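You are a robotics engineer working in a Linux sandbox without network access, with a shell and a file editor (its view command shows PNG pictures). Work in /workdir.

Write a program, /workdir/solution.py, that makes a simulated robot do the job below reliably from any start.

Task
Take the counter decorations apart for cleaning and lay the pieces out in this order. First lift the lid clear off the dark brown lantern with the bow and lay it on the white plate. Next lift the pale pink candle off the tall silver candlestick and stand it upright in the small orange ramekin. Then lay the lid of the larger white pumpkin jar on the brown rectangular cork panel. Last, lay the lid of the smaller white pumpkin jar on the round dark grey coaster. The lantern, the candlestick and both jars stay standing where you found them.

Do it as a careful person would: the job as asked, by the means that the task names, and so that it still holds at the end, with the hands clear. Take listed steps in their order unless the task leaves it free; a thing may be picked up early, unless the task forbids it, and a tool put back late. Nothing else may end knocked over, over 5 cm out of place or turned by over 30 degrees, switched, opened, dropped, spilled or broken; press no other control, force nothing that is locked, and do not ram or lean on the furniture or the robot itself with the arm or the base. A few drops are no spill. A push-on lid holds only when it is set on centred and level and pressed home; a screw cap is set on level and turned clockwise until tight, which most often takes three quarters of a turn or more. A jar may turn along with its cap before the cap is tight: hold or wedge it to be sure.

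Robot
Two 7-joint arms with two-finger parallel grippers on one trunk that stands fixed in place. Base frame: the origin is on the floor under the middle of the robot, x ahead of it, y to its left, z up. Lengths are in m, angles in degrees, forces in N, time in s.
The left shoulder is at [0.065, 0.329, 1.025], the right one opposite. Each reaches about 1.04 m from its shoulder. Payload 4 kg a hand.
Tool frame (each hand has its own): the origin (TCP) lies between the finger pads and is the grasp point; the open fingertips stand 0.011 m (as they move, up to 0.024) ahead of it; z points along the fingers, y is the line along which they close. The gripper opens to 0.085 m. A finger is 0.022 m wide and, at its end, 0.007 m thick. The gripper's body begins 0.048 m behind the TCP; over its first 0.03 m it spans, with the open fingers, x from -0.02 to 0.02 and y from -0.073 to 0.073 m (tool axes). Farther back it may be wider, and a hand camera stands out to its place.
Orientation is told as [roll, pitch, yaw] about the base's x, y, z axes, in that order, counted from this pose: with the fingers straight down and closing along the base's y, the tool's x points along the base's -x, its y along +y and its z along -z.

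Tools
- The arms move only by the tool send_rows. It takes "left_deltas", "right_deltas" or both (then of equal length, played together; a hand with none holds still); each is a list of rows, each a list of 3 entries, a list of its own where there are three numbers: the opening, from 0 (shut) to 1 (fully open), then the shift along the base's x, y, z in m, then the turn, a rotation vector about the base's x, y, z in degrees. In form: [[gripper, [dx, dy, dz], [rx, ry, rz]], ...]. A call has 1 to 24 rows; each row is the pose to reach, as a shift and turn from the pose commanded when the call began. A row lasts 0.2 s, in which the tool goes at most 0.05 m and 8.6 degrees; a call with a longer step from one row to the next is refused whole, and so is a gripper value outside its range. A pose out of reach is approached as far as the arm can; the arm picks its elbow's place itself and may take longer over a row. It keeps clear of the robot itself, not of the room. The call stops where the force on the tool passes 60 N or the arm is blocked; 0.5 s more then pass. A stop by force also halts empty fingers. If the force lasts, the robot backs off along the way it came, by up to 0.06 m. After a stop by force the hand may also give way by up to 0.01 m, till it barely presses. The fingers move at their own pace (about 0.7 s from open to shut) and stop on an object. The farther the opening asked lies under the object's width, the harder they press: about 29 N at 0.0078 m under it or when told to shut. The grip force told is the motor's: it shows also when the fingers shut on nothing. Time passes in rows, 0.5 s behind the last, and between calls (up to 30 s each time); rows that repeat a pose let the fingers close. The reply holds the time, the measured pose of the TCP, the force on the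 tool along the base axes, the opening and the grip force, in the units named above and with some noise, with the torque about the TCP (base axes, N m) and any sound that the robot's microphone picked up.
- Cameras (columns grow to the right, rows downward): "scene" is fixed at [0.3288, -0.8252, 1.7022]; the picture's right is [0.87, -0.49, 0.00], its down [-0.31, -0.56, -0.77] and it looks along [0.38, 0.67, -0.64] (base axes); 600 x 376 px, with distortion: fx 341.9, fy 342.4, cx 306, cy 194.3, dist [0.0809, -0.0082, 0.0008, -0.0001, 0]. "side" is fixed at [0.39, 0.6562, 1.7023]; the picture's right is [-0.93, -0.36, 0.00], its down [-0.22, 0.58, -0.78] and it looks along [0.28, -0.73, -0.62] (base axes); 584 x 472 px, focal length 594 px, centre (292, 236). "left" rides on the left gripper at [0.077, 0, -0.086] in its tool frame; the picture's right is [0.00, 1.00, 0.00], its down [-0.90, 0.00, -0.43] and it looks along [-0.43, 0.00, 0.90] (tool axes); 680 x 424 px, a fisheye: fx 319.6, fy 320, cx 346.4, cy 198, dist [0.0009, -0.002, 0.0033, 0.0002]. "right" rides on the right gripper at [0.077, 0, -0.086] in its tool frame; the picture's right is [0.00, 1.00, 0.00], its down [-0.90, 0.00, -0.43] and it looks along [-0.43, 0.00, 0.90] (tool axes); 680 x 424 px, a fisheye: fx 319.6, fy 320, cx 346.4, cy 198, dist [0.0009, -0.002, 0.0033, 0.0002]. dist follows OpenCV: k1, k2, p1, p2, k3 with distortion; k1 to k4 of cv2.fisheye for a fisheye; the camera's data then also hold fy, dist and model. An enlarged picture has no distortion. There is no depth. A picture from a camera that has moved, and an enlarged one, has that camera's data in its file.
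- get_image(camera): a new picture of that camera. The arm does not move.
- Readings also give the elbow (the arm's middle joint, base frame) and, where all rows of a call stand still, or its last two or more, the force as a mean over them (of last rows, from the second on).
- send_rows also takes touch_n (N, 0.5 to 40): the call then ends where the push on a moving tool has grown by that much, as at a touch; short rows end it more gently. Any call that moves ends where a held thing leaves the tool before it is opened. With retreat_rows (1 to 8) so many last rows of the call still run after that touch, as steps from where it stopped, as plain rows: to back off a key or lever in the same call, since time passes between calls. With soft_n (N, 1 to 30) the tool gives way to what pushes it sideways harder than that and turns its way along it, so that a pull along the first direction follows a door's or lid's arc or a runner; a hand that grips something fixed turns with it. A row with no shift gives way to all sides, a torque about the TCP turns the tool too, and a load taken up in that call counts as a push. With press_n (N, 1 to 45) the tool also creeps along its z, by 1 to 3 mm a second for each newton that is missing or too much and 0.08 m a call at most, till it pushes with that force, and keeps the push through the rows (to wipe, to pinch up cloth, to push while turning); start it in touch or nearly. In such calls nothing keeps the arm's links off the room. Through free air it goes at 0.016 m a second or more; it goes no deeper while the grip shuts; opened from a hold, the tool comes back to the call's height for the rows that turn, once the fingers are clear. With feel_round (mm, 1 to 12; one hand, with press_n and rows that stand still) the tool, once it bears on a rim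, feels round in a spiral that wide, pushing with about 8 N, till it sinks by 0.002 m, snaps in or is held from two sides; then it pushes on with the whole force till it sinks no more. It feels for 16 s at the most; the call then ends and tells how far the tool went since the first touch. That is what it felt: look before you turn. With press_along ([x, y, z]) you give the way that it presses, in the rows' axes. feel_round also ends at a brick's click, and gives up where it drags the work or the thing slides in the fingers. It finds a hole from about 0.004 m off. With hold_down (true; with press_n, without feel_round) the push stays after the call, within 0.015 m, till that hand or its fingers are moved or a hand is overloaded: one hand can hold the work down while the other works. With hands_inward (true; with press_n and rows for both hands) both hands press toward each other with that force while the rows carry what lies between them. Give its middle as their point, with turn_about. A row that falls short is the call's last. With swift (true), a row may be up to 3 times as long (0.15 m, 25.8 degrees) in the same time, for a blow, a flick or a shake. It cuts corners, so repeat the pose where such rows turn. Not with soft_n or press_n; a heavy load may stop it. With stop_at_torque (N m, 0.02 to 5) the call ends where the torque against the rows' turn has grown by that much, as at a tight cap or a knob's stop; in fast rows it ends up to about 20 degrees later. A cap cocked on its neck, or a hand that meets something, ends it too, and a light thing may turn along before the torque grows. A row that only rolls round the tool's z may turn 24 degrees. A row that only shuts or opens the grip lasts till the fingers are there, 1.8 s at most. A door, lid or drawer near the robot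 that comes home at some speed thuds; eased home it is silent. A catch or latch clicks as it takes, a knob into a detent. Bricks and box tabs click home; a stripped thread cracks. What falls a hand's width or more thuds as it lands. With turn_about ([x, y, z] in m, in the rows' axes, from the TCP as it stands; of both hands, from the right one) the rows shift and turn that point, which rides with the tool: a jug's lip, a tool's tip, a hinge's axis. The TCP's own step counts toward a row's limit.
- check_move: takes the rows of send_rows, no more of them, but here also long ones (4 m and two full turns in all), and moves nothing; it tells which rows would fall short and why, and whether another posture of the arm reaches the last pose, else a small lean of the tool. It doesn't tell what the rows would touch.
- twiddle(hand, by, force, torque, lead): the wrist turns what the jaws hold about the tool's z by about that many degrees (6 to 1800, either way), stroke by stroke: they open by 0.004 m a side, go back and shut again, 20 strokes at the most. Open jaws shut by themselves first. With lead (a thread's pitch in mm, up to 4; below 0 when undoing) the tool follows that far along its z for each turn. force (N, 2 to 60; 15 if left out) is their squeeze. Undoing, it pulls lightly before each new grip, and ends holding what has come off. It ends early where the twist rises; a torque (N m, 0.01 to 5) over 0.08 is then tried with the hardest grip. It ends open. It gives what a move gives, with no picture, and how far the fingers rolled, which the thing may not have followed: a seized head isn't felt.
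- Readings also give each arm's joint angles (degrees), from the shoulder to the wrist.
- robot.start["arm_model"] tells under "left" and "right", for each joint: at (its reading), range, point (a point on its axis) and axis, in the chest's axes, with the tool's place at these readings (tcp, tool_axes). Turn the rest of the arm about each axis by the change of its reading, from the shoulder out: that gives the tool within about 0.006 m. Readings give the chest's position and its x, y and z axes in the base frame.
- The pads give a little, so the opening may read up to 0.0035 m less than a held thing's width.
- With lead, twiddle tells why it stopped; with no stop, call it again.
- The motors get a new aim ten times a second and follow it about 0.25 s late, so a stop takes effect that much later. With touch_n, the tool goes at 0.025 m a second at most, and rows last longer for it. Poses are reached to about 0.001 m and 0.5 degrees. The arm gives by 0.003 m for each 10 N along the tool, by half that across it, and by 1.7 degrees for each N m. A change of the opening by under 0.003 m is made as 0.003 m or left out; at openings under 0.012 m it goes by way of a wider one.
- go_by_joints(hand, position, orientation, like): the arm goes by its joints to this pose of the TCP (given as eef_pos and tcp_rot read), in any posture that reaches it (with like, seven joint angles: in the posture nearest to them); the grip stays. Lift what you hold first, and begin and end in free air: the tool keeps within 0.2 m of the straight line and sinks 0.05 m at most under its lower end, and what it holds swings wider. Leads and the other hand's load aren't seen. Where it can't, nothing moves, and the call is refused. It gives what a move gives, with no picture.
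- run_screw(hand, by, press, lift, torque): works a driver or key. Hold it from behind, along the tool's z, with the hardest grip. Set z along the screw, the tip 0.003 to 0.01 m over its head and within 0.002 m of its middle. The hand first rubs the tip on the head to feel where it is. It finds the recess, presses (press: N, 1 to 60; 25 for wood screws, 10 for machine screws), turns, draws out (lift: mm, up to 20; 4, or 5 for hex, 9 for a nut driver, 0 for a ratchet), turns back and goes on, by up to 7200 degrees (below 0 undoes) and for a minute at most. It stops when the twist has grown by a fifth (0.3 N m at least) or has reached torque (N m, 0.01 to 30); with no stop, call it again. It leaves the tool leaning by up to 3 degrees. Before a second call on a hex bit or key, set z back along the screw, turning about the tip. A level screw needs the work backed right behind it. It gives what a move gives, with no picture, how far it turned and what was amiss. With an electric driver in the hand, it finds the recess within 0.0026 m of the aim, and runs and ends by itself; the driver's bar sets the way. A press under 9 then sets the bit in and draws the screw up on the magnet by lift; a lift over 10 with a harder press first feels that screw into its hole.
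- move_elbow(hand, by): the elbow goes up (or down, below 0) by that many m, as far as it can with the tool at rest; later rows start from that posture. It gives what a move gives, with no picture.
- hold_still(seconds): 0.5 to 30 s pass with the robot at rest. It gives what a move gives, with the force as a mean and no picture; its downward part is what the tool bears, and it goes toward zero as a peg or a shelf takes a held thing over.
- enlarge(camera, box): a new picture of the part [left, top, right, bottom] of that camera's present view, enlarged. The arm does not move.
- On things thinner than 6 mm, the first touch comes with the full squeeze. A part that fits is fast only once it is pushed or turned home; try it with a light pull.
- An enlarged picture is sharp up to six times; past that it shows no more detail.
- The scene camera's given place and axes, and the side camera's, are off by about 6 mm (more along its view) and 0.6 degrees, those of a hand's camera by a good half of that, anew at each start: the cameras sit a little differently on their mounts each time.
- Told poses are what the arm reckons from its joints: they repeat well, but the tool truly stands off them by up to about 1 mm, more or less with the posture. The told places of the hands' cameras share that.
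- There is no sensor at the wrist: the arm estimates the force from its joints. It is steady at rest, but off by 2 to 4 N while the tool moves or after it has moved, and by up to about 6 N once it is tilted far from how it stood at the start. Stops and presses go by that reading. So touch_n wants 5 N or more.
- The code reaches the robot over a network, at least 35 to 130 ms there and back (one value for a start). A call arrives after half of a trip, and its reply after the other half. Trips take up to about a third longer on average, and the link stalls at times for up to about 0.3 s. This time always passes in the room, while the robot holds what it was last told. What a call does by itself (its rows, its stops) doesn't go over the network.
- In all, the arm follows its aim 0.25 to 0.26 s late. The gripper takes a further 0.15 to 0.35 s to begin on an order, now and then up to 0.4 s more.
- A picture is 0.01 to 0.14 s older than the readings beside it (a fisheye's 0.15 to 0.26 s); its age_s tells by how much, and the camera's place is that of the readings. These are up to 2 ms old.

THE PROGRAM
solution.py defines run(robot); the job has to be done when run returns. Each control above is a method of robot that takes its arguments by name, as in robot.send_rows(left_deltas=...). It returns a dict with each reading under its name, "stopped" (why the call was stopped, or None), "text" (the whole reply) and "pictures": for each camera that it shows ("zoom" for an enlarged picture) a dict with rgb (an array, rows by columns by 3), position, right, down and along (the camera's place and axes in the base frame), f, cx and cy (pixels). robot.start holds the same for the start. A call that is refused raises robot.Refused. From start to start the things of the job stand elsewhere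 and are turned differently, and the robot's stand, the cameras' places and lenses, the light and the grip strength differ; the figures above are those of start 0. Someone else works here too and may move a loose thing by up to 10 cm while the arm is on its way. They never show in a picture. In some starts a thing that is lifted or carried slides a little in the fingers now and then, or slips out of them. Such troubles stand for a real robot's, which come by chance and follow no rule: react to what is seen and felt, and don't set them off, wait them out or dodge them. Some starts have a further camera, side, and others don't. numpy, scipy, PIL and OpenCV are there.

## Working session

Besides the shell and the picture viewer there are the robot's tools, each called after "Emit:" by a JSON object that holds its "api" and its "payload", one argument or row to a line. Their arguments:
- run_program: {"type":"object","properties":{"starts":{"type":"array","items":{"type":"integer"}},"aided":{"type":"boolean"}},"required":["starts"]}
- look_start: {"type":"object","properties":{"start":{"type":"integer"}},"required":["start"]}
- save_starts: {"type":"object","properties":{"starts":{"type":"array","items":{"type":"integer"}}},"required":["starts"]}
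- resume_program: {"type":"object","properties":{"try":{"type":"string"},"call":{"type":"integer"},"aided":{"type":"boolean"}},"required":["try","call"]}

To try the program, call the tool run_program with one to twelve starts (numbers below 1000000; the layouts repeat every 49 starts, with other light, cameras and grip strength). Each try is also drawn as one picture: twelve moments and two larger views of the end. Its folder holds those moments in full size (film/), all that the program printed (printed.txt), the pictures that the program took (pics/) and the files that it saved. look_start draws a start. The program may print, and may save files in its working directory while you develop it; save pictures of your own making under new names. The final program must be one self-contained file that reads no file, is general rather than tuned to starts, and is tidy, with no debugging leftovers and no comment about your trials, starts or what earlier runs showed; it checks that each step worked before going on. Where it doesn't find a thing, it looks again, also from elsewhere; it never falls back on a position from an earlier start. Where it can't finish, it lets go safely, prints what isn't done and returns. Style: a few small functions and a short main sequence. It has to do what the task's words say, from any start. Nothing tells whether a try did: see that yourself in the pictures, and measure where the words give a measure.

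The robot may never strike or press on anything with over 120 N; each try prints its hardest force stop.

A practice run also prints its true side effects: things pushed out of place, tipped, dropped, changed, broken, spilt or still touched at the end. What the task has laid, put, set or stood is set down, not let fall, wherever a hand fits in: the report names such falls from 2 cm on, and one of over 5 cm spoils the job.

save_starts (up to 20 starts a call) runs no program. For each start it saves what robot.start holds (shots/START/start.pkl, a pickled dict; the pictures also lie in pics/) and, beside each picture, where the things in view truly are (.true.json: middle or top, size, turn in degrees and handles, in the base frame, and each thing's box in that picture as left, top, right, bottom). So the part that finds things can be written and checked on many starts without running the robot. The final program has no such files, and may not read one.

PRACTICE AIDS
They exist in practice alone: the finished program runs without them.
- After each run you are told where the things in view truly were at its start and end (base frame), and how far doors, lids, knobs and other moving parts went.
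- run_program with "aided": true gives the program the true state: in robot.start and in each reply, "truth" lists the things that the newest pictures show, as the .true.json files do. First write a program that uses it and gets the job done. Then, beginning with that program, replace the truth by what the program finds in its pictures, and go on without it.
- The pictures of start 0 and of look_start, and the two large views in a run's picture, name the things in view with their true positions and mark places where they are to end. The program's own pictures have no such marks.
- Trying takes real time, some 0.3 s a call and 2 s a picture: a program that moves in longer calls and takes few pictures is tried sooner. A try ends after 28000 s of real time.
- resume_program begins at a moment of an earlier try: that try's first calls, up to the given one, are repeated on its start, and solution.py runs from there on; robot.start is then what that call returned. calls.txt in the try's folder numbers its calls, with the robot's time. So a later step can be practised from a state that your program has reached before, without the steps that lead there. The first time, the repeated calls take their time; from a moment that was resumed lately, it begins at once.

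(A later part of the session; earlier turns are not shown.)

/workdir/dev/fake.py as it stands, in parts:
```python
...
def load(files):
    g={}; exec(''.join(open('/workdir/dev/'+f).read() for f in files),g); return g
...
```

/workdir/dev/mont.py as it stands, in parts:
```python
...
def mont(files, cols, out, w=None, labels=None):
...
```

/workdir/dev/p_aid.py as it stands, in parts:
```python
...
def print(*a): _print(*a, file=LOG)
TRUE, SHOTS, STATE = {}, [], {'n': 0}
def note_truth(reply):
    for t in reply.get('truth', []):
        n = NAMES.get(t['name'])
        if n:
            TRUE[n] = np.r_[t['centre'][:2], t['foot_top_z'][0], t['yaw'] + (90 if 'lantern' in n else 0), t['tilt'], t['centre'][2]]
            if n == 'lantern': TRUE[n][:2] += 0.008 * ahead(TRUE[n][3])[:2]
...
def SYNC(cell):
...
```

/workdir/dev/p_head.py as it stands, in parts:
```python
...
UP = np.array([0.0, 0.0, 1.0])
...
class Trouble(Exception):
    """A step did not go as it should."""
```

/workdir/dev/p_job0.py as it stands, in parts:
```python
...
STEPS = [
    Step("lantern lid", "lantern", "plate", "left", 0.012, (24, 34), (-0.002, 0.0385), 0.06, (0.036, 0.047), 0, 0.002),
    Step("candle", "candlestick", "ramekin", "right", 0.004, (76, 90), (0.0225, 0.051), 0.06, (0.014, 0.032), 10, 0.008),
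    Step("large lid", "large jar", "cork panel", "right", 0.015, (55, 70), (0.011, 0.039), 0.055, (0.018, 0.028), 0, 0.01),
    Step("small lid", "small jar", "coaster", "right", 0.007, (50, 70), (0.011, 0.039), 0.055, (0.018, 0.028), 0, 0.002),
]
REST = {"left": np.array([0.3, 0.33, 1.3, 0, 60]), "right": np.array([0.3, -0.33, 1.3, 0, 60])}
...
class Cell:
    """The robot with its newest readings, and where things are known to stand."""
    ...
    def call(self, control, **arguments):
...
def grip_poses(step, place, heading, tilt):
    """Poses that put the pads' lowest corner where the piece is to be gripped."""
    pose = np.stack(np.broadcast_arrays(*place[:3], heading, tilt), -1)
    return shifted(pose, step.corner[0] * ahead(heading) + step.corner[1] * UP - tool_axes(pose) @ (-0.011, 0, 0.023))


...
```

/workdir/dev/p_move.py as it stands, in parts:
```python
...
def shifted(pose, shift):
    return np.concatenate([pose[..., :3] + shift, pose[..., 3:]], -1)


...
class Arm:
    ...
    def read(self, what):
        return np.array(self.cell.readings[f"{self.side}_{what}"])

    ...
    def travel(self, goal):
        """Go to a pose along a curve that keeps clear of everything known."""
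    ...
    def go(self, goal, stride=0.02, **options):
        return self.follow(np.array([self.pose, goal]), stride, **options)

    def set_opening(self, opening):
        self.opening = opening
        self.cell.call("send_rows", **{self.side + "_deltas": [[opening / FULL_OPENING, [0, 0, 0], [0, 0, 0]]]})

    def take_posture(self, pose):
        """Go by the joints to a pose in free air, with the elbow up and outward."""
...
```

```bash
cd /workdir/runs; for s in 53 55 59 62; do echo "== $s"; grep -E "HOLD|SOUND|TROUBLE|PICK|END|weak" 014_start$s/log.txt | sed -e 's/ tcp \[ */ @/; s/  */ /g; s/ L \[.*//; s/@.*//' | cut -c1-120 | head -24; done
```

```text
== 53
 HOLD 6 18.9 large lid [-0.0234 -0.0006 0.0172] tilt 8.0 w 0.0217 
 HOLD 0.507 46.0 large lid [-0.0237 0.0012 0.0163] tilt 7.0 w 0.0217 
END 96.0 1.766970914199356
== 55
 HOLD 6 18.8 large lid [-0.0245 0.0023 0.0171] tilt 6.0 w 0.0221 
 HOLD 0.555 47.9 large lid [-0.025 0.0014 0.015 ] tilt 7.0 w 0.0208 
 HOLD 0.615 51.3 large lid [-0.0313 0.0019 0.0174] tilt 7.0 w 0.0208 
 HOLD 0.675 54.5 large lid [-0.037 0.0015 0.0199] tilt 7.0 w 0.0208 
 HOLD 1.648 93.6 large lid [-0.1455 0.008 0.061 ] tilt 1.0 w 0.0 
 SOUND 1.648 ['heard: thud', 'stopped in row 1 (right hand): the held thing left the tool; the commanded pose is now the
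TROUBLE 93.6 1.6475208918414603 the right arm fell short: stopped in row 1 (right hand): the held thing left the tool; t
END 93.6 1.6475208918414603
== 59
 HOLD 6 22.1 large lid [-0.0493 -0.0033 0.0262] tilt 0.0 w 0.0 
 SOUND 6 ['stopped in row 4 (right hand): the held thing left the tool; the commanded pose is now the measured one']
TROUBLE 22.1 0.03 the right arm fell short: stopped in row 4 (right hand): the held thing left the tool; the commanded p
END 22.1 0.03
== 62
 HOLD 6 19.6 large lid [-0.0233 0.0015 0.0157] tilt 8.0 w 0.022 
 HOLD 0.943 73.2 large lid [-0.0249 0.0013 0.0148] tilt 8.0 w 0.0213 
END 102.6 1.764999597651056
```

```bash
cd /workdir; cat > dev/e3.py <<'EOF'

def SHOT(*a): pass
def run(robot):
    cell = Cell(robot)
    SYNC(cell)
    step = STEPS[0]; arm = cell.arms['left']
    arm.set_opening(0.06)
    place = TRUE['lantern lid'][:4]; cell.places['lantern lid'] = place
    grip = grip_poses(step, place, 0., 25.)
    arm.go(shifted(grip, 0.04 * UP)); arm.go(grip, 0.01); arm.set_opening(0)
    arm.go(shifted(grip, 0.015 * UP), 0.005); print(arm.read('width'), TRUE['lantern lid'])
    arm.go(shifted(grip, -0.01 * UP), 0.0012, touch_n=5); arm.set_opening(0.06)
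    arm.go(shifted(grip, 0.06 * UP))
EOF
cat dev/p_head.py dev/p_move.py dev/p_job0.py dev/p_aid.py dev/e3.py | sed "s/^LOG = .*/import sys; LOG = sys.stdout/" > solution.py
```

```text
(no output)
```

Emit:
{"api": "resume_program", "payload": {
  "try": "009_start53",
  "call": 29,
  "aided": true
}}

```text
start 53: the program ran to its end; ended at 72 s after 8 calls; force stops 0; side effects: none; picture: runs/015_start53/film.png
truly, at the start (base frame, m): lantern lid middle [0.62, 0.15, 1.154], turned -90.0 degrees; side plate middle [0.554, -0.067, 0.925], turned 4.0 degrees; mauve cone candle middle [0.62, 0.32, 1.265], turned -90.0 degrees; orange ramekin middle [0.789, 0.068, 0.938], turned -156.0 degrees; large pumpkin jar lid middle [0.88, -0.18, 1.131], turned -90.0 degrees; blistered cork panel middle [0.62, -0.26, 0.922], turned 0.0 degrees; small pumpkin jar lid middle [0.85, -0.395, 1.111], turned -90.0 degrees; slate coaster middle [0.595, -0.401, 0.918], turned -45.0 degrees; silver candlestick middle [0.62, 0.32, 1.065], turned -90.0 degrees; brown candle lantern middle [0.612, 0.15, 1.057], turned -90.0 degrees; home catalogue middle [0.618, 0.593, 0.991], turned -96.0 degrees; home catalogue middle [0.619, 0.574, 0.952], turned -86.0 degrees; home catalogue middle [0.63, 0.583, 0.979], turned -90.0 degrees; home catalogue middle [0.632, 0.576, 0.967], turned -89.0 degrees; home catalogue middle [0.624, 0.581, 0.937], turned -86.0 degrees; home catalogue middle [0.62, 0.586, 0.923], turned -95.0 degrees
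truly, at the end (base frame, m): lantern lid middle [0.554, -0.068, 0.952], turned -91.0 degrees; side plate middle [0.554, -0.067, 0.925], turned 4.0 degrees; mauve cone candle middle [0.62, 0.32, 1.265], turned -90.0 degrees; orange ramekin middle [0.789, 0.068, 0.938], turned -156.0 degrees; large pumpkin jar lid middle [0.88, -0.18, 1.131], turned -90.0 degrees; blistered cork panel middle [0.62, -0.26, 0.922], turned 0.0 degrees; small pumpkin jar lid middle [0.85, -0.395, 1.111], turned -90.0 degrees; slate coaster middle [0.595, -0.401, 0.918], turned -45.0 degrees; brown candle lantern middle [0.612, 0.15, 1.057], turned -90.0 degrees; lantern candle middle [0.62, 0.15, 0.991], turned -100.0 degrees; large pumpkin jar middle [0.88, -0.18, 1.007], turned -90.0 degrees; baking cabinet top drawer middle [0.721, -0.372, 0.773], slid to 0.0 (shut 0.0, open 0.42); small pumpkin jar middle [0.85, -0.395, 0.998], turned -90.0 degrees; silver candlestick middle [0.62, 0.32, 1.065], turned -90.0 degrees; sewing basket lid middle [0.629, -0.69, 1.094], turned to -0.0 degrees (shut 0.0, open 100.0); wicker sewing basket middle [0.63, -0.69, 0.997], turned -90.0 degrees
truly, parts that move: baking cabinet top drawer slides from 0 (shut) to 420 (open) mm: 0 at the start, 0 to 0 on the way, 0 at the end; sewing basket lid turns from 0 (shut) to 100 (open) degrees: -0 at the start, -0 to -0 on the way, -0 at the end
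  MOVED 1 60.1 send_rows lantern lid [ 0.554 -0.067  0.966 -1.     1.     0.989] -> [ 0.554 -0.067  0.929 -1.     0.     0.952] L [ 0.552  -0.0667  1.03   -1.3    24.6   ] R [ 0.5026 -0.296   1.055  77.6261 69.2005]
  MOVED 5 65.4 send_rows lantern lid [ 0.554 -0.067  0.929 -1.     0.     0.952] -> [ 0.555 -0.067  0.943 -1.     0.     0.966] L [ 0.5529 -0.0669  1.0079  0.0158 24.9002] R [ 0.5026 -0.2961  1.0549 77.5261 69.2005]
0.0409 [ 0.555 -0.067  0.943 -1.     0.     0.966]
  MOVED 6 69.0 send_rows lantern lid [ 0.555 -0.067  0.943 -1.     0.     0.966] -> [ 0.554 -0.068  0.929 -1.     0.     0.952] L [ 0.5519 -0.0677  0.9938 -0.0145 25.3002] R [ 0.5026 -0.296   1.0549 77.6261 69.2005]
  rows 6 left [ 0.5519 -0.0677  0.9938 -0.0145 25.3002] [ 0.5522 -0.067   0.983   0.     25.    ] [22.1, 44.3, -52.5, 72.4, 59.6, 72.8, -78.6] stopped in row 15 (left hand): the force on the tool changed by as much as was asked; the
```

```bash
cd /workdir; cat > dev/e3.py <<'EOF'

def SHOT(*a): pass
def DEBUG(*a): pass
def WATCH(cell, control, arguments, reply): note_truth(reply)
def run(robot):
    cell = Cell(robot)
    SYNC(cell)
    step = STEPS[0]; arm = cell.arms['left']
    arm.take_posture(REST['left'])
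    home = TRUE['lantern lid'][:4].copy()
    arm.set_opening(0.055)
    arm.travel(shifted(grip_poses(step, home, 0., 25.), 0.07 * UP))
    variants = [(25., 0., 0.), (25., -0.002, 0.002), (25., -0.0035, 0.002), (15. if home[0] < 0.65 else 21., -0.002, 0.002)]
    def rel(): return (np.r_[TRUE['lantern lid'][:2], TRUE['lantern lid'][5]] - arm.read('eef_pos')) * 1000
    for k in range(16):
        tilt, dz, dx = variants[k % 4]
        place = TRUE['lantern lid'].copy()
        if place[4] > 5 or abs(place[2] - 1.132) > 0.003: print('lost', place); return
        grip = shifted(grip_poses(step, place[:4], 0., tilt), np.array([dx, 0, dz]))
        arm.go(shifted(grip, 0.02 * UP)); arm.go(grip, 0.01); arm.set_opening(0)
        w0, f0 = arm.read('width'), arm.read('wrist_force')[2]
        mid = shifted(grip, np.r_[home[:2] - place[:2], 0.018] + [0.012, 0, 0]); dist = 0; out = []
        try:
            arm.go(mid, 0.006); last = rel(); out.append('%s w%.4f' % (last.round(1), arm.read('width')))
            for j in range(10):
                rows = [[0, [0, y, 0], [0, 0, 0]] for y in (0.02, 0, -0.02, 0, 0.02, 0, -0.02, 0)]
                r = cell.call('send_rows', left_deltas=rows); dist += 0.16
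                if r['stopped'] or arm.read('width') < 0.03: raise Trouble()
                if np.abs(rel() - last).max() > 1.6: last = rel(); out.append('d%.1f %s t%d w%.4f' % (dist, last.round(1), TRUE['lantern lid'][4], arm.read('width')))
            arm.go(shifted(arm.pose, -0.025 * UP), 0.0015, touch_n=5)
        except Trouble:
            out.append('LOST %.1f' % dist)
        print(k % 4, 'w%.4f f%.0f' % (w0, f0), ' | '.join(out))
        arm.set_opening(0.055); arm.go(shifted(arm.pose, 0.02 * UP)); cell.call('hold_still', seconds=0.5)
EOF
cat dev/p_head.py dev/p_move.py dev/p_job0.py dev/p_aid.py dev/e3.py > solution.py
```

```text
(no output)
```

Emit:
{"api": "run_program", "payload": {
  "starts": [53,55,59,62],
  "aided": true
}}

```text
start 53: the program ran to its end; ended at 485 s after 255 calls; force stops 0; side effects: none; picture: runs/016_start53/film.png
truly, at the start (base frame, m): lantern lid middle [0.62, 0.15, 1.154], turned -90.0 degrees; side plate middle [0.554, -0.067, 0.925], turned 4.0 degrees; mauve cone candle middle [0.62, 0.32, 1.265], turned -90.0 degrees; orange ramekin middle [0.789, 0.068, 0.938], turned -156.0 degrees; large pumpkin jar lid middle [0.88, -0.18, 1.131], turned -90.0 degrees; blistered cork panel middle [0.62, -0.26, 0.922], turned 0.0 degrees; small pumpkin jar lid middle [0.85, -0.395, 1.111], turned -90.0 degrees; slate coaster middle [0.595, -0.401, 0.918], turned -45.0 degrees; silver candlestick middle [0.62, 0.32, 1.065], turned -90.0 degrees; brown candle lantern middle [0.612, 0.15, 1.057], turned -90.0 degrees; home catalogue middle [0.618, 0.593, 0.991], turned -96.0 degrees; home catalogue middle [0.619, 0.574, 0.952], turned -86.0 degrees; home catalogue middle [0.63, 0.583, 0.979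], turned -90.0 degrees; home catalogue middle [0.632, 0.576, 0.967], turned -89.0 degrees; home catalogue middle [0.624, 0.581, 0.937], turned -86.0 degrees; home catalogue middle [0.62, 0.586, 0.923], turned -95.0 degrees
truly, at the end (base frame, m): lantern lid middle [0.634, 0.158, 1.154], turned -90.0 degrees; side plate middle [0.554, -0.067, 0.925], turned 4.0 degrees; mauve cone candle middle [0.62, 0.32, 1.265], turned -90.0 degrees; orange ramekin middle [0.789, 0.068, 0.938], turned -156.0 degrees; large pumpkin jar lid middle [0.88, -0.18, 1.131], turned -90.0 degrees; blistered cork panel middle [0.62, -0.26, 0.922], turned 0.0 degrees; small pumpkin jar lid middle [0.85, -0.395, 1.111], turned -90.0 degrees; slate coaster middle [0.595, -0.401, 0.918], turned -45.0 degrees; brown candle lantern middle [0.612, 0.15, 1.057], turned -90.0 degrees; silver candlestick middle [0.62, 0.32, 1.065], turned -90.0 degrees; potpourri jar middle [0.81, 0.355, 1.0], turned -90.0 degrees; ribbed green jar middle [0.97, 0.18, 1.027], turned -90.0 degrees; sewing basket lid middle [0.629, -0.69, 1.094], turned to -0.0 degrees (shut 0.0, open 100.0)
truly, parts that move: sewing basket lid turns from 0 (shut) to 100 (open) degrees: -0 at the start, -0 to -0 on the way, -0 at the end

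start 55: the program ran to its end; ended at 488 s after 255 calls; force stops 0; side effects: none; picture: runs/016_start55/film.png
truly, at the start (base frame, m): lantern lid middle [0.62, 0.2, 1.154], turned -90.0 degrees; side plate middle [0.556, 0.01, 0.925], turned -1.0 degrees; mauve cone candle middle [0.62, 0.37, 1.265], turned -90.0 degrees; orange ramekin middle [0.954, 0.066, 0.938], turned 34.0 degrees; large pumpkin jar lid middle [0.88, -0.13, 1.131], turned -90.0 degrees; blistered cork panel middle [0.587, -0.182, 0.922], turned 2.0 degrees; small pumpkin jar lid middle [0.85, -0.345, 1.111], turned -90.0 degrees; slate coaster middle [0.66, -0.373, 0.918], turned 141.0 degrees; silver candlestick middle [0.62, 0.37, 1.065], turned -90.0 degrees; brown candle lantern middle [0.612, 0.2, 1.057], turned -90.0 degrees; sewing basket lid middle [0.629, -0.64, 1.094], turned to -0.0 degrees (shut 0.0, open 100.0); home catalogue middle [0.618, 0.643, 0.991], turned -96.0 degrees; home catalogue middle [0.619, 0.624, 0.952], turned -86.0 degrees; home catalogue middle [0.63, 0.633, 0.979], turned -90.0 degrees; home catalogue middle [0.632, 0.626, 0.967], turned -89.0 degrees; wicker sewing basket middle [0.63, -0.64, 0.997], turned -90.0 degrees
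truly, at the end (base frame, m): lantern lid middle [0.633, 0.199, 1.154], turned -81.0 degrees; side plate middle [0.556, 0.01, 0.925], turned -1.0 degrees; mauve cone candle middle [0.62, 0.37, 1.265], turned -90.0 degrees; orange ramekin middle [0.954, 0.066, 0.938], turned 34.0 degrees; large pumpkin jar lid middle [0.88, -0.13, 1.131], turned -90.0 degrees; blistered cork panel middle [0.587, -0.182, 0.922], turned 2.0 degrees; small pumpkin jar lid middle [0.85, -0.345, 1.111], turned -90.0 degrees; slate coaster middle [0.66, -0.373, 0.918], turned 141.0 degrees; brown candle lantern middle [0.612, 0.2, 1.057], turned -90.0 degrees; lantern candle middle [0.62, 0.2, 0.991], turned -100.0 degrees; silver candlestick middle [0.62, 0.37, 1.065], turned -90.0 degrees; potpourri jar middle [0.81, 0.405, 1.0], turned -90.0 degrees; ribbed green jar middle [0.97, 0.23, 1.027], turned -90.0 degrees; sewing basket lid middle [0.629, -0.64, 1.094], turned to -0.0 degrees (shut 0.0, open 100.0); wicker sewing basket middle [0.63, -0.64, 0.997], turned -90.0 degrees
truly, parts that move: sewing basket lid turns from 0 (shut) to 100 (open) degrees: -0 at the start, -0 to -0 on the way, -0 at the end

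start 59: the program ran to its end; ended at 498 s after 261 calls; force stops 0; side effects: none; picture: runs/016_start59/film.png
truly, at the start (base frame, m): lantern lid middle [0.62, 0.2, 1.154], turned -90.0 degrees; side plate middle [0.555, -0.046, 0.925], turned 92.0 degrees; mauve cone candle middle [0.62, 0.37, 1.265], turned -90.0 degrees; orange ramekin middle [0.836, 0.167, 0.938], turned -97.0 degrees; large pumpkin jar lid middle [0.88, -0.13, 1.131], turned -90.0 degrees; blistered cork panel middle [0.579, -0.24, 0.922], turned 178.0 degrees; small pumpkin jar lid middle [0.85, -0.345, 1.111], turned -90.0 degrees; slate coaster middle [0.675, -0.388, 0.918], turned -48.0 degrees; silver candlestick middle [0.62, 0.37, 1.065], turned -90.0 degrees; brown candle lantern middle [0.612, 0.2, 1.057], turned -90.0 degrees; sewing basket lid middle [0.629, -0.64, 1.094], turned to -0.0 degrees (shut 0.0, open 100.0); home catalogue middle [0.618, 0.643, 0.991], turned -96.0 degrees; home catalogue middle [0.619, 0.624, 0.952], turned -86.0 degrees; home catalogue middle [0.63, 0.633, 0.979], turned -90.0 degrees; home catalogue middle [0.632, 0.626, 0.967], turned -89.0 degrees; wicker sewing basket middle [0.63, -0.64, 0.997], turned -90.0 degrees
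truly, at the end (base frame, m): lantern lid middle [0.632, 0.199, 1.154], turned -95.0 degrees; side plate middle [0.555, -0.046, 0.925], turned 92.0 degrees; mauve cone candle middle [0.62, 0.37, 1.265], turned -90.0 degrees; orange ramekin middle [0.836, 0.167, 0.938], turned -97.0 degrees; large pumpkin jar lid middle [0.88, -0.13, 1.131], turned -90.0 degrees; blistered cork panel middle [0.579, -0.24, 0.922], turned 178.0 degrees; small pumpkin jar lid middle [0.85, -0.345, 1.111], turned -90.0 degrees; slate coaster middle [0.675, -0.388, 0.918], turned -48.0 degrees; brown candle lantern middle [0.612, 0.2, 1.057], turned -90.0 degrees; silver candlestick middle [0.62, 0.37, 1.065], turned -90.0 degrees; potpourri jar middle [0.81, 0.405, 1.0], turned -90.0 degrees; ribbed green jar middle [0.97, 0.23, 1.027], turned -90.0 degrees; sewing basket lid middle [0.629, -0.64, 1.094], turned to -0.0 degrees (shut 0.0, open 100.0); wicker sewing basket middle [0.63, -0.64, 0.997], turned -90.0 degrees
truly, parts that move: sewing basket lid turns from 0 (shut) to 100 (open) degrees: -0 at the start, -0 to -0 on the way, -0 at the end

start 62: the program ran to its end; ended at 386 s after 213 calls; force stops 0; side effects: none; picture: runs/016_start62/film.png
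truly, at the start (base frame, m): lantern lid middle [0.67, 0.2, 1.154], turned -90.0 degrees; side plate middle [0.605, -0.011, 0.925], turned -175.0 degrees; mauve cone candle middle [0.67, 0.37, 1.265], turned -90.0 degrees; orange ramekin middle [0.824, 0.219, 0.938], turned 22.0 degrees; large pumpkin jar lid middle [0.93, -0.13, 1.131], turned -90.0 degrees; blistered cork panel middle [0.67, -0.21, 0.922], turned 0.0 degrees; small pumpkin jar lid middle [0.9, -0.345, 1.111], turned -90.0 degrees; slate coaster middle [0.709, -0.357, 0.918], turned 96.0 degrees; silver candlestick middle [0.67, 0.37, 1.065], turned -90.0 degrees; brown candle lantern middle [0.662, 0.2, 1.057], turned -90.0 degrees; sewing basket lid middle [0.679, -0.64, 1.094], turned to -0.0 degrees (shut 0.0, open 100.0); home catalogue middle [0.668, 0.643, 0.991], turned -96.0 degrees; home catalogue middle [0.669, 0.624, 0.952], turned -86.0 degrees
truly, at the end (base frame, m): lantern lid middle [0.682, 0.2, 1.154], turned -99.0 degrees; side plate middle [0.605, -0.011, 0.925], turned -175.0 degrees; mauve cone candle middle [0.67, 0.37, 1.265], turned -90.0 degrees; orange ramekin middle [0.824, 0.219, 0.938], turned 22.0 degrees; large pumpkin jar lid middle [0.93, -0.13, 1.131], turned -90.0 degrees; blistered cork panel middle [0.67, -0.21, 0.922], turned 0.0 degrees; small pumpkin jar lid middle [0.9, -0.345, 1.111], turned -90.0 degrees; slate coaster middle [0.709, -0.357, 0.918], turned 96.0 degrees; brown candle lantern middle [0.662, 0.2, 1.057], turned -90.0 degrees; silver candlestick middle [0.67, 0.37, 1.065], turned -90.0 degrees; potpourri jar middle [0.86, 0.405, 1.0], turned -90.0 degrees; ribbed green jar middle [1.02, 0.23, 1.027], turned -90.0 degrees; sewing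 basket lid middle [0.679, -0.64, 1.094], turned to -0.0 degrees (shut 0.0, open 100.0)
truly, parts that move: sewing basket lid turns from 0 (shut) to 100 (open) degrees: -0 at the start, -0 to -0 on the way, -0 at the end
```

```bash
cd /workdir/runs; for s in 53 55 59 62; do echo "== $s"; cat 016_start$s/log.txt | sed -e 's/  */ /g' | cut -c1-220; done
```

```text
== 53
0 w0.0413 f0 [ 1.8 -0.3 -41.7] w0.0413 | d0.3 [ 2.1 0.1 -44.4] t1 w0.0395
1 w0.0427 f-1 [ 0.7 0.3 -39. ] w0.0427 | d0.3 [ 2. -0.2 -44.9] t3 w0.0395 | LOST 1.0
2 w0.0427 f2 [ 0.7 -0.6 -39.3] w0.0427 | d1.1 [ 2.5 0.1 -44. ] t2 w0.0395 | LOST 1.4
3 w0.0430 f1 [ -5.1 0. -38.9] w0.0430
0 w0.0413 f0 [ 2.2 0. -45. ] w0.0392 | LOST 0.3
1 w0.0430 f2 [ -0.2 -0.9 -39.3] w0.0430
2 w0.0427 f2 [ 0.8 -0.8 -39.7] w0.0427 | d0.8 [ 2.7 -0.3 -45.5] t2 w0.0388
3 w0.0427 f1 [ -5.2 0.3 -40.2] w0.0427 | LOST 1.4
0 w0.0409 f-1 [ 1.4 -0.6 -42.7] w0.0409
1 w0.0423 f2 [ 0.6 -0.5 -40.4] w0.0423
2 w0.0427 f3 [ 0.1 0.3 -39.5] w0.0427 | d0.3 [ 2.4 -0.3 -44.5] t2 w0.0392
3 w0.0430 f1 [ -4.9 -0.4 -38.8] w0.0430 | d0.2 [ -2.7 -0.5 -45.1] t2 w0.0392 | LOST 0.3
0 w0.0416 f1 [ 1.7 -0.6 -41.2] w0.0416 | LOST 1.4
1 w0.0430 f1 [ -0.9 -0.4 -39.1] w0.0430 | d0.2 [ 1.1 0.3 -42.9] t1 w0.0413 | LOST 0.8
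2 w0.0427 f3 [ 0.9 0.1 -39.4] w0.0427 | d1.1 [ 1.8 -0.6 -41.9] t1 w0.0413 | d1.4 [ 2.2 -0.5 -45.6] t3 w0.0388
3 w0.0430 f0 [ -4.9 -0.5 -39.1] w0.0430 | d0.2 [ -3.2 0.3 -43. ] t2 w0.0409 | LOST 1.6
== 55
0 w0.0403 f-0 [ 1.8 0.6 -42.5] w0.0403 | d0.6 [ 3.1 0.9 -45.1] t1 w0.0380
1 w0.0424 f-1 [ -0.9 1. -39.6] w0.0424
2 w0.0424 f2 [ 0.2 1.2 -39.2] w0.0424 | d1.0 [ 1.9 0.7 -42.4] t1 w0.0403
3 w0.0424 f-1 [ -4.1 0.6 -39.1] w0.0424 | d0.6 [ -2.1 0.5 -43.4] t2 w0.0395
0 w0.0408 f-1 [ 1.4 0.9 -41.3] w0.0408 | d1.3 [ 3.1 1.1 -45.2] t1 w0.0385 | LOST 1.6
1 w0.0421 f-0 [ 0. 1.2 -39.5] w0.0421 | d1.3 [ 0.4 0.1 -44.1] t0 w0.0393 | LOST 1.6
2 w0.0429 f1 [ 0.4 0.9 -38.2] w0.0429 | d0.3 [ 0.8 0.3 -44.1] t0 w0.0395 | LOST 1.6
3 w0.0421 f-0 [ -3.9 1.1 -38.8] w0.0421 | d0.5 [ -3.7 0.2 -43.9] t0 w0.0395 | LOST 1.3
0 w0.0408 f-0 [ 2.5 0.5 -41.2] w0.0408 | LOST 1.1
1 w0.0421 f1 [ 0.6 0.9 -39.5] w0.0421 | LOST 0.8
2 w0.0429 f0 [ -0.3 0.6 -38.5] w0.0429 | d1.0 [ 0. 0.3 -43.7] t0 w0.0400
3 w0.0421 f0 LOST 0.0
0 w0.0411 f-0 [ 1.1 0.6 -40.8] w0.0411 | d1.3 [ 1.8 0.2 -44.5] t0 w0.0393
1 w0.0421 f-0 [ -0.3 -0.1 -39.8] w0.0421 | d1.4 [ -0.7 0.7 -43.4] t0 w0.0400 | LOST 1.6
2 w0.0429 f1 [ -0.1 0.9 -38.7] w0.0424 | d1.6 [ -0.6 0.4 -41.3] t1 w0.0411
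3 w0.0429 f0 [ -4.2 0.8 -37.7] w0.0429 | d0.3 [ -3.1 0.9 -43.1] t1 w0.0400 | LOST 0.5
== 59
0 w0.0416 f-0 [ 2.6 0.2 -41.8] w0.0416 | d0.2 [ 4.7 0.6 -46.7] t2 w0.0376 | LOST 0.6
1 w0.0424 f1 [ 0.6 0.3 -40.1] w0.0424
2 w0.0428 f2 [ 0.2 0.1 -38.9] w0.0428 | d0.3 [ 1.7 0.5 -43.1] t2 w0.0403 | d1.1 [ 2.8 0.6 -45.6] t3 w0.0384 | LOST 1.4
3 w0.0433 f2 [ -5.9 -0.2 -39. ] w0.0433 | d0.5 [ -5. 0.3 -41.2] t0 w0.0424 | LOST 1.0
0 w0.0416 f1 [ 2.2 0. -40.8] w0.0416 | d0.5 [ 3.6 0.2 -45.2] t2 w0.0389 | LOST 0.6
1 w0.0428 f0 [ -0.2 0.5 -39.9] w0.0428 | d0.3 [ 0.9 -0.2 -43. ] t2 w0.0407 | d1.6 [ 2.8 0.1 -47.2] t3 w0.0380
2 w0.0428 f2 [ -0.1 0.3 -39.9] w0.0428
3 w0.0433 f2 [ -4.7 0. -38.2] w0.0433
0 w0.0412 f0 [ 2.4 0.1 -42.3] w0.0412 | d0.2 [ 3.3 0.3 -45.4] t1 w0.0389
1 w0.0424 f2 [ 0.9 -0.4 -40.5] w0.0424 | d0.3 [ 2. 0.4 -45.5] t3 w0.0393 | LOST 0.8
2 w0.0433 f3 [ -1.5 0. -39.3] w0.0433 | d0.8 [ 0.5 0.2 -43.8] t3 w0.0399
3 w0.0433 f-0 [ -4.8 0.2 -38.6] w0.0433
0 w0.0407 f2 [ 2.5 -0.2 -42.7] w0.0407 | d0.2 [ 3.4 0.2 -45. ] t2 w0.0389 | LOST 1.3
1 w0.0428 f-0 [ 0.9 -0.3 -39.2] w0.0428 | d0.8 [ 1.8 -0.4 -42.5] t1 w0.0412
2 w0.0428 f2 [ 0.3 -0.2 -39.2] w0.0428
3 w0.0433 f-0 [ -5.6 -0.5 -39. ] w0.0433 | d1.0 [ -5.1 -0.5 -43. ] t1 w0.0407
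== 62
0 w0.0414 f-1 [ 1.6 -0.6 -41.4] w0.0414 | d1.4 [ 2.7 0. -44.2] t1 w0.0399
1 w0.0429 f1 [ 0.5 -0.5 -40.3] w0.0429 | d0.5 [ 1. -0.4 -42.6] t1 w0.0410
2 w0.0429 f3 [ 0.3 0. -40.2] w0.0429 | d0.3 [ 2.1 -0.1 -45.2] t3 w0.0391 | LOST 1.1
3 w0.0433 f2 [ -0.4 -0.2 -39.9] w0.0429 | d1.4 [ 0.8 -0.3 -43.3] t1 w0.0407
0 w0.0414 f-1 [ 1.9 -0.4 -41.6] w0.0414 | LOST 0.3
1 w0.0433 f-0 [ -0.3 -0.6 -39.3] w0.0433 | d0.2 [ 1.4 -0.6 -44.3] t2 w0.0403 | LOST 0.3
2 w0.0433 f2 [ -0.8 -0.4 -39.3] w0.0433 | d0.5 [ -0.9 -0.5 -46.1] t0 w0.0395 | LOST 1.3
3 w0.0429 f-0 [ -2.9 -0.4 -39.4] w0.0429 | LOST 0.2
0 w0.0422 f-1 [ 1. -0.1 -41.7] w0.0422 | LOST 1.1
1 w0.0426 f2 [ 0.4 -1. -40.6] w0.0426 | LOST 1.1
2 w0.0429 f1 [ 0.4 -0.6 -40.3] w0.0429 | d1.0 [ 0.7 -0.2 -44.6] t0 w0.0399
3 w0.0429 f2 [ -2.4 -0.6 -40.1] w0.0429 | LOST 0.5
0 w0.0414 f-1 [ 1.9 -0.7 -42.5] w0.0414 | LOST 0.3
1 w0.0429 f1 LOST 0.0
2 w0.0429 f3 [ 0.2 -0.5 -40.1] w0.0429 | d0.5 [ 0.1 -0.5 -42.9] t1 w0.0410 | LOST 0.6
3 w0.0429 f1 [ -2.1 -0.4 -40.2] w0.0429 | d0.3 [ -2.2 -0.3 -45.1] t0 w0.0399
```

```bash
cd /workdir; cat > dev/data.py <<'EOF'
import glob, pickle, cv2, numpy as np, re, os
CLUT={'green vase': (.342, .017), 'storage jar': (.2, .208), 'yellow vase': (.31, -.73), 'basket': (.01, -.84), 'books': (0, .56)}
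def runs(pat=('007_*','009_*')):
    return [d for p in pat for d in sorted(glob.glob('/workdir/runs/'+p))]
def shots(run):
    out=[]
    for f in sorted(glob.glob(run+'/shot_*.pkl')):
        d=pickle.load(open(f,'rb')); d['pic']['rgb']=cv2.imdecode(d['pic'].pop('png'),1); d['file']=f
        for k in ('position','right','down','along','dist'):
            if k in d['pic']: d['pic'][k]=np.array(d['pic'][k],float)
        out.append(d)
    return out
def bgr(d): return d['pic']['rgb'][:,:,::-1].copy()
EOF
python3 - <<'EOF'
import sys; sys.path.insert(0,'/workdir/dev')
from data import *; from mont import mont
S=shots('/workdir/runs/009_start61')
print([(i,s['cam'],s['tag']) for i,s in enumerate(S)]); print({k:v for k,v in S[0]['pic'].items() if k!='rgb'})
mont([bgr(s) for s in S[:4]],2,'/workdir/dev/m1.png')
EOF
```

```text
[(0, 'left', 'survey'), (1, 'left', 'survey'), (2, 'right', 'survey'), (3, 'right', 'survey'), (4, 'scene', 'survey'), (5, 'left', 'entry lantern lid'), (6, 'left', 'carry lantern lid'), (7, 'right', 'watch entry plate'), (8, 'scene', 'watch entry plate'), (9, 'right', 'watch hover plate'), (10, 'right', 'watch done plate'), (11, 'left', 'own done plate'), (12, 'right', 'entry candle'), (13, 'right', 'carry candle'), (14, 'left', 'watch entry ramekin'), (15, 'scene', 'watch entry ramekin'), (16, 'left', 'watch hover ramekin'), (17, 'left', 'watch done ramekin'), (18, 'right', 'own done ramekin'), (19, 'right', 'entry large lid'), (20, 'right', 'carry large lid'), (21, 'left', 'watch entry cork panel'), (22, 'scene', 'watch entry cork panel'), (23, 'left', 'watch hover cork panel'), (24, 'left', 'watch done cork panel'), (25, 'right', 'own done cork panel'), (26, 'right', 'entry small lid'), (27, 'right', 'carry small lid'), (28, 'left', 'watch entry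 coaster'), (29, 'scene', 'watch entry coaster'), (30, 'left', 'watch hover coaster'), (31, 'left', 'watch done coaster'), (32, 'right', 'own done coaster'), (33, 'scene', 'end'), (34, 'left', 'end'), (35, 'right', 'end')]
{'position': array([0.2611, 0.5283, 1.4062]), 'right': array([-0.2104, -0.9776, -0.0028]), 'down': array([-0.7839,  0.1703, -0.597 ]), 'along': array([ 0.5841, -0.1234, -0.8022]), 'f': 319.6, 'cx': 346.4, 'cy': 198.0, 'fy': 320.0, 'dist': array([ 0.0009, -0.002 ,  0.0033,  0.0002]), 'model': 'fisheye', 'age_s': 0.18}
```

View /workdir/dev/m1.png

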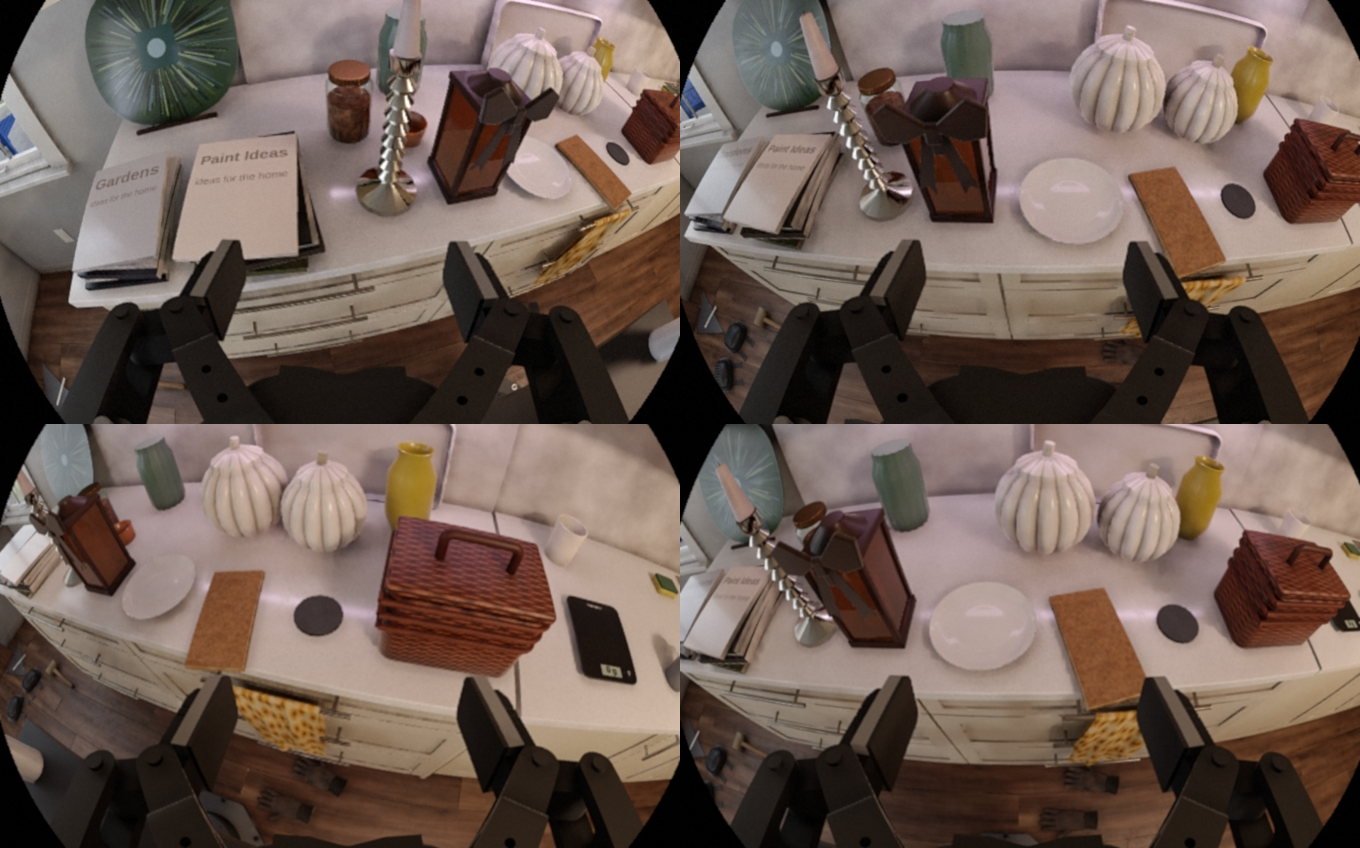

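```bash
cd /workdir; python3 - <<'EOF'
import sys; sys.path.insert(0,'/workdir/dev')
from data import *; from mont import mont
from scipy.spatial.transform import Rotation as Ro
np.set_printoptions(precision=4,suppress=True)
ims=[]
for r in runs()[:8]:
    S=shots(r); s=S[2]; p=s['pic']; R=Ro.from_euler('xyz',s['read']['right_tcp_rot'],degrees=True).as_matrix()@np.diag([-1,1,-1])
    print(r[-8:],(p['position']-s['read']['right_eef_pos'])@R, p['along']@R,p['right']@R,p['f'],p['cx'],p['cy'],p['rgb'].shape, s['read']['right_width'])
    im=bgr(s)[225:345,150:540]; im=np.clip((im/255.)**0.6*255,0,255).astype(np.uint8)
    ims.append(cv2.resize(im,None,fx=1.75,fy=1.75,interpolation=cv2.INTER_CUBIC))
mont(ims,2,'/workdir/dev/m1.png')
EOF
```

```text
7_start0 [ 0.077 -0.    -0.087] [-0.43    0.0033  0.9028] [ 0.0001  1.     -0.0036] 319.6 346.4 198.0 (424, 680, 3) 0.0852
_start21 [ 0.0774 -0.0002 -0.0861] [-0.4313  0.0017  0.9022] [ 0.0002  1.     -0.0019] 319.6 346.4 198.0 (424, 680, 3) 0.0852
7_start5 [ 0.0773 -0.0003 -0.0866] [-0.4322  0.0001  0.9018] [-0.0015  1.     -0.0008] 319.6 346.4 198.0 (424, 680, 3) 0.0851
_start50 [ 0.0772 -0.0001 -0.0867] [-0.4298  0.0007  0.9029] [-0.0003  1.0001 -0.0009] 319.6 346.4 198.0 (424, 680, 3) 0.0852
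_start51 [ 0.077  -0.0001 -0.0869] [-0.4307 -0.0016  0.9025] [0.0003 1.     0.0019] 319.6 346.4 198.0 (424, 680, 3) 0.0853
_start52 [ 0.0772  0.0005 -0.0861] [-0.4297 -0.0004  0.903 ] [0.0004 0.9999 0.0006] 319.6 346.4 198.0 (424, 680, 3) 0.0852
_start53 [ 0.0774 -0.0001 -0.0867] [-0.4312  0.0021  0.9023] [ 0.0003  1.     -0.0021] 319.6 346.4 198.0 (424, 680, 3) 0.0851
_start55 [ 0.0772  0.0006 -0.0864] [-0.4318 -0.0004  0.902 ] [-0.0006  1.0001  0.0002] 319.6 346.4 198.0 (424, 680, 3) 0.0853
```

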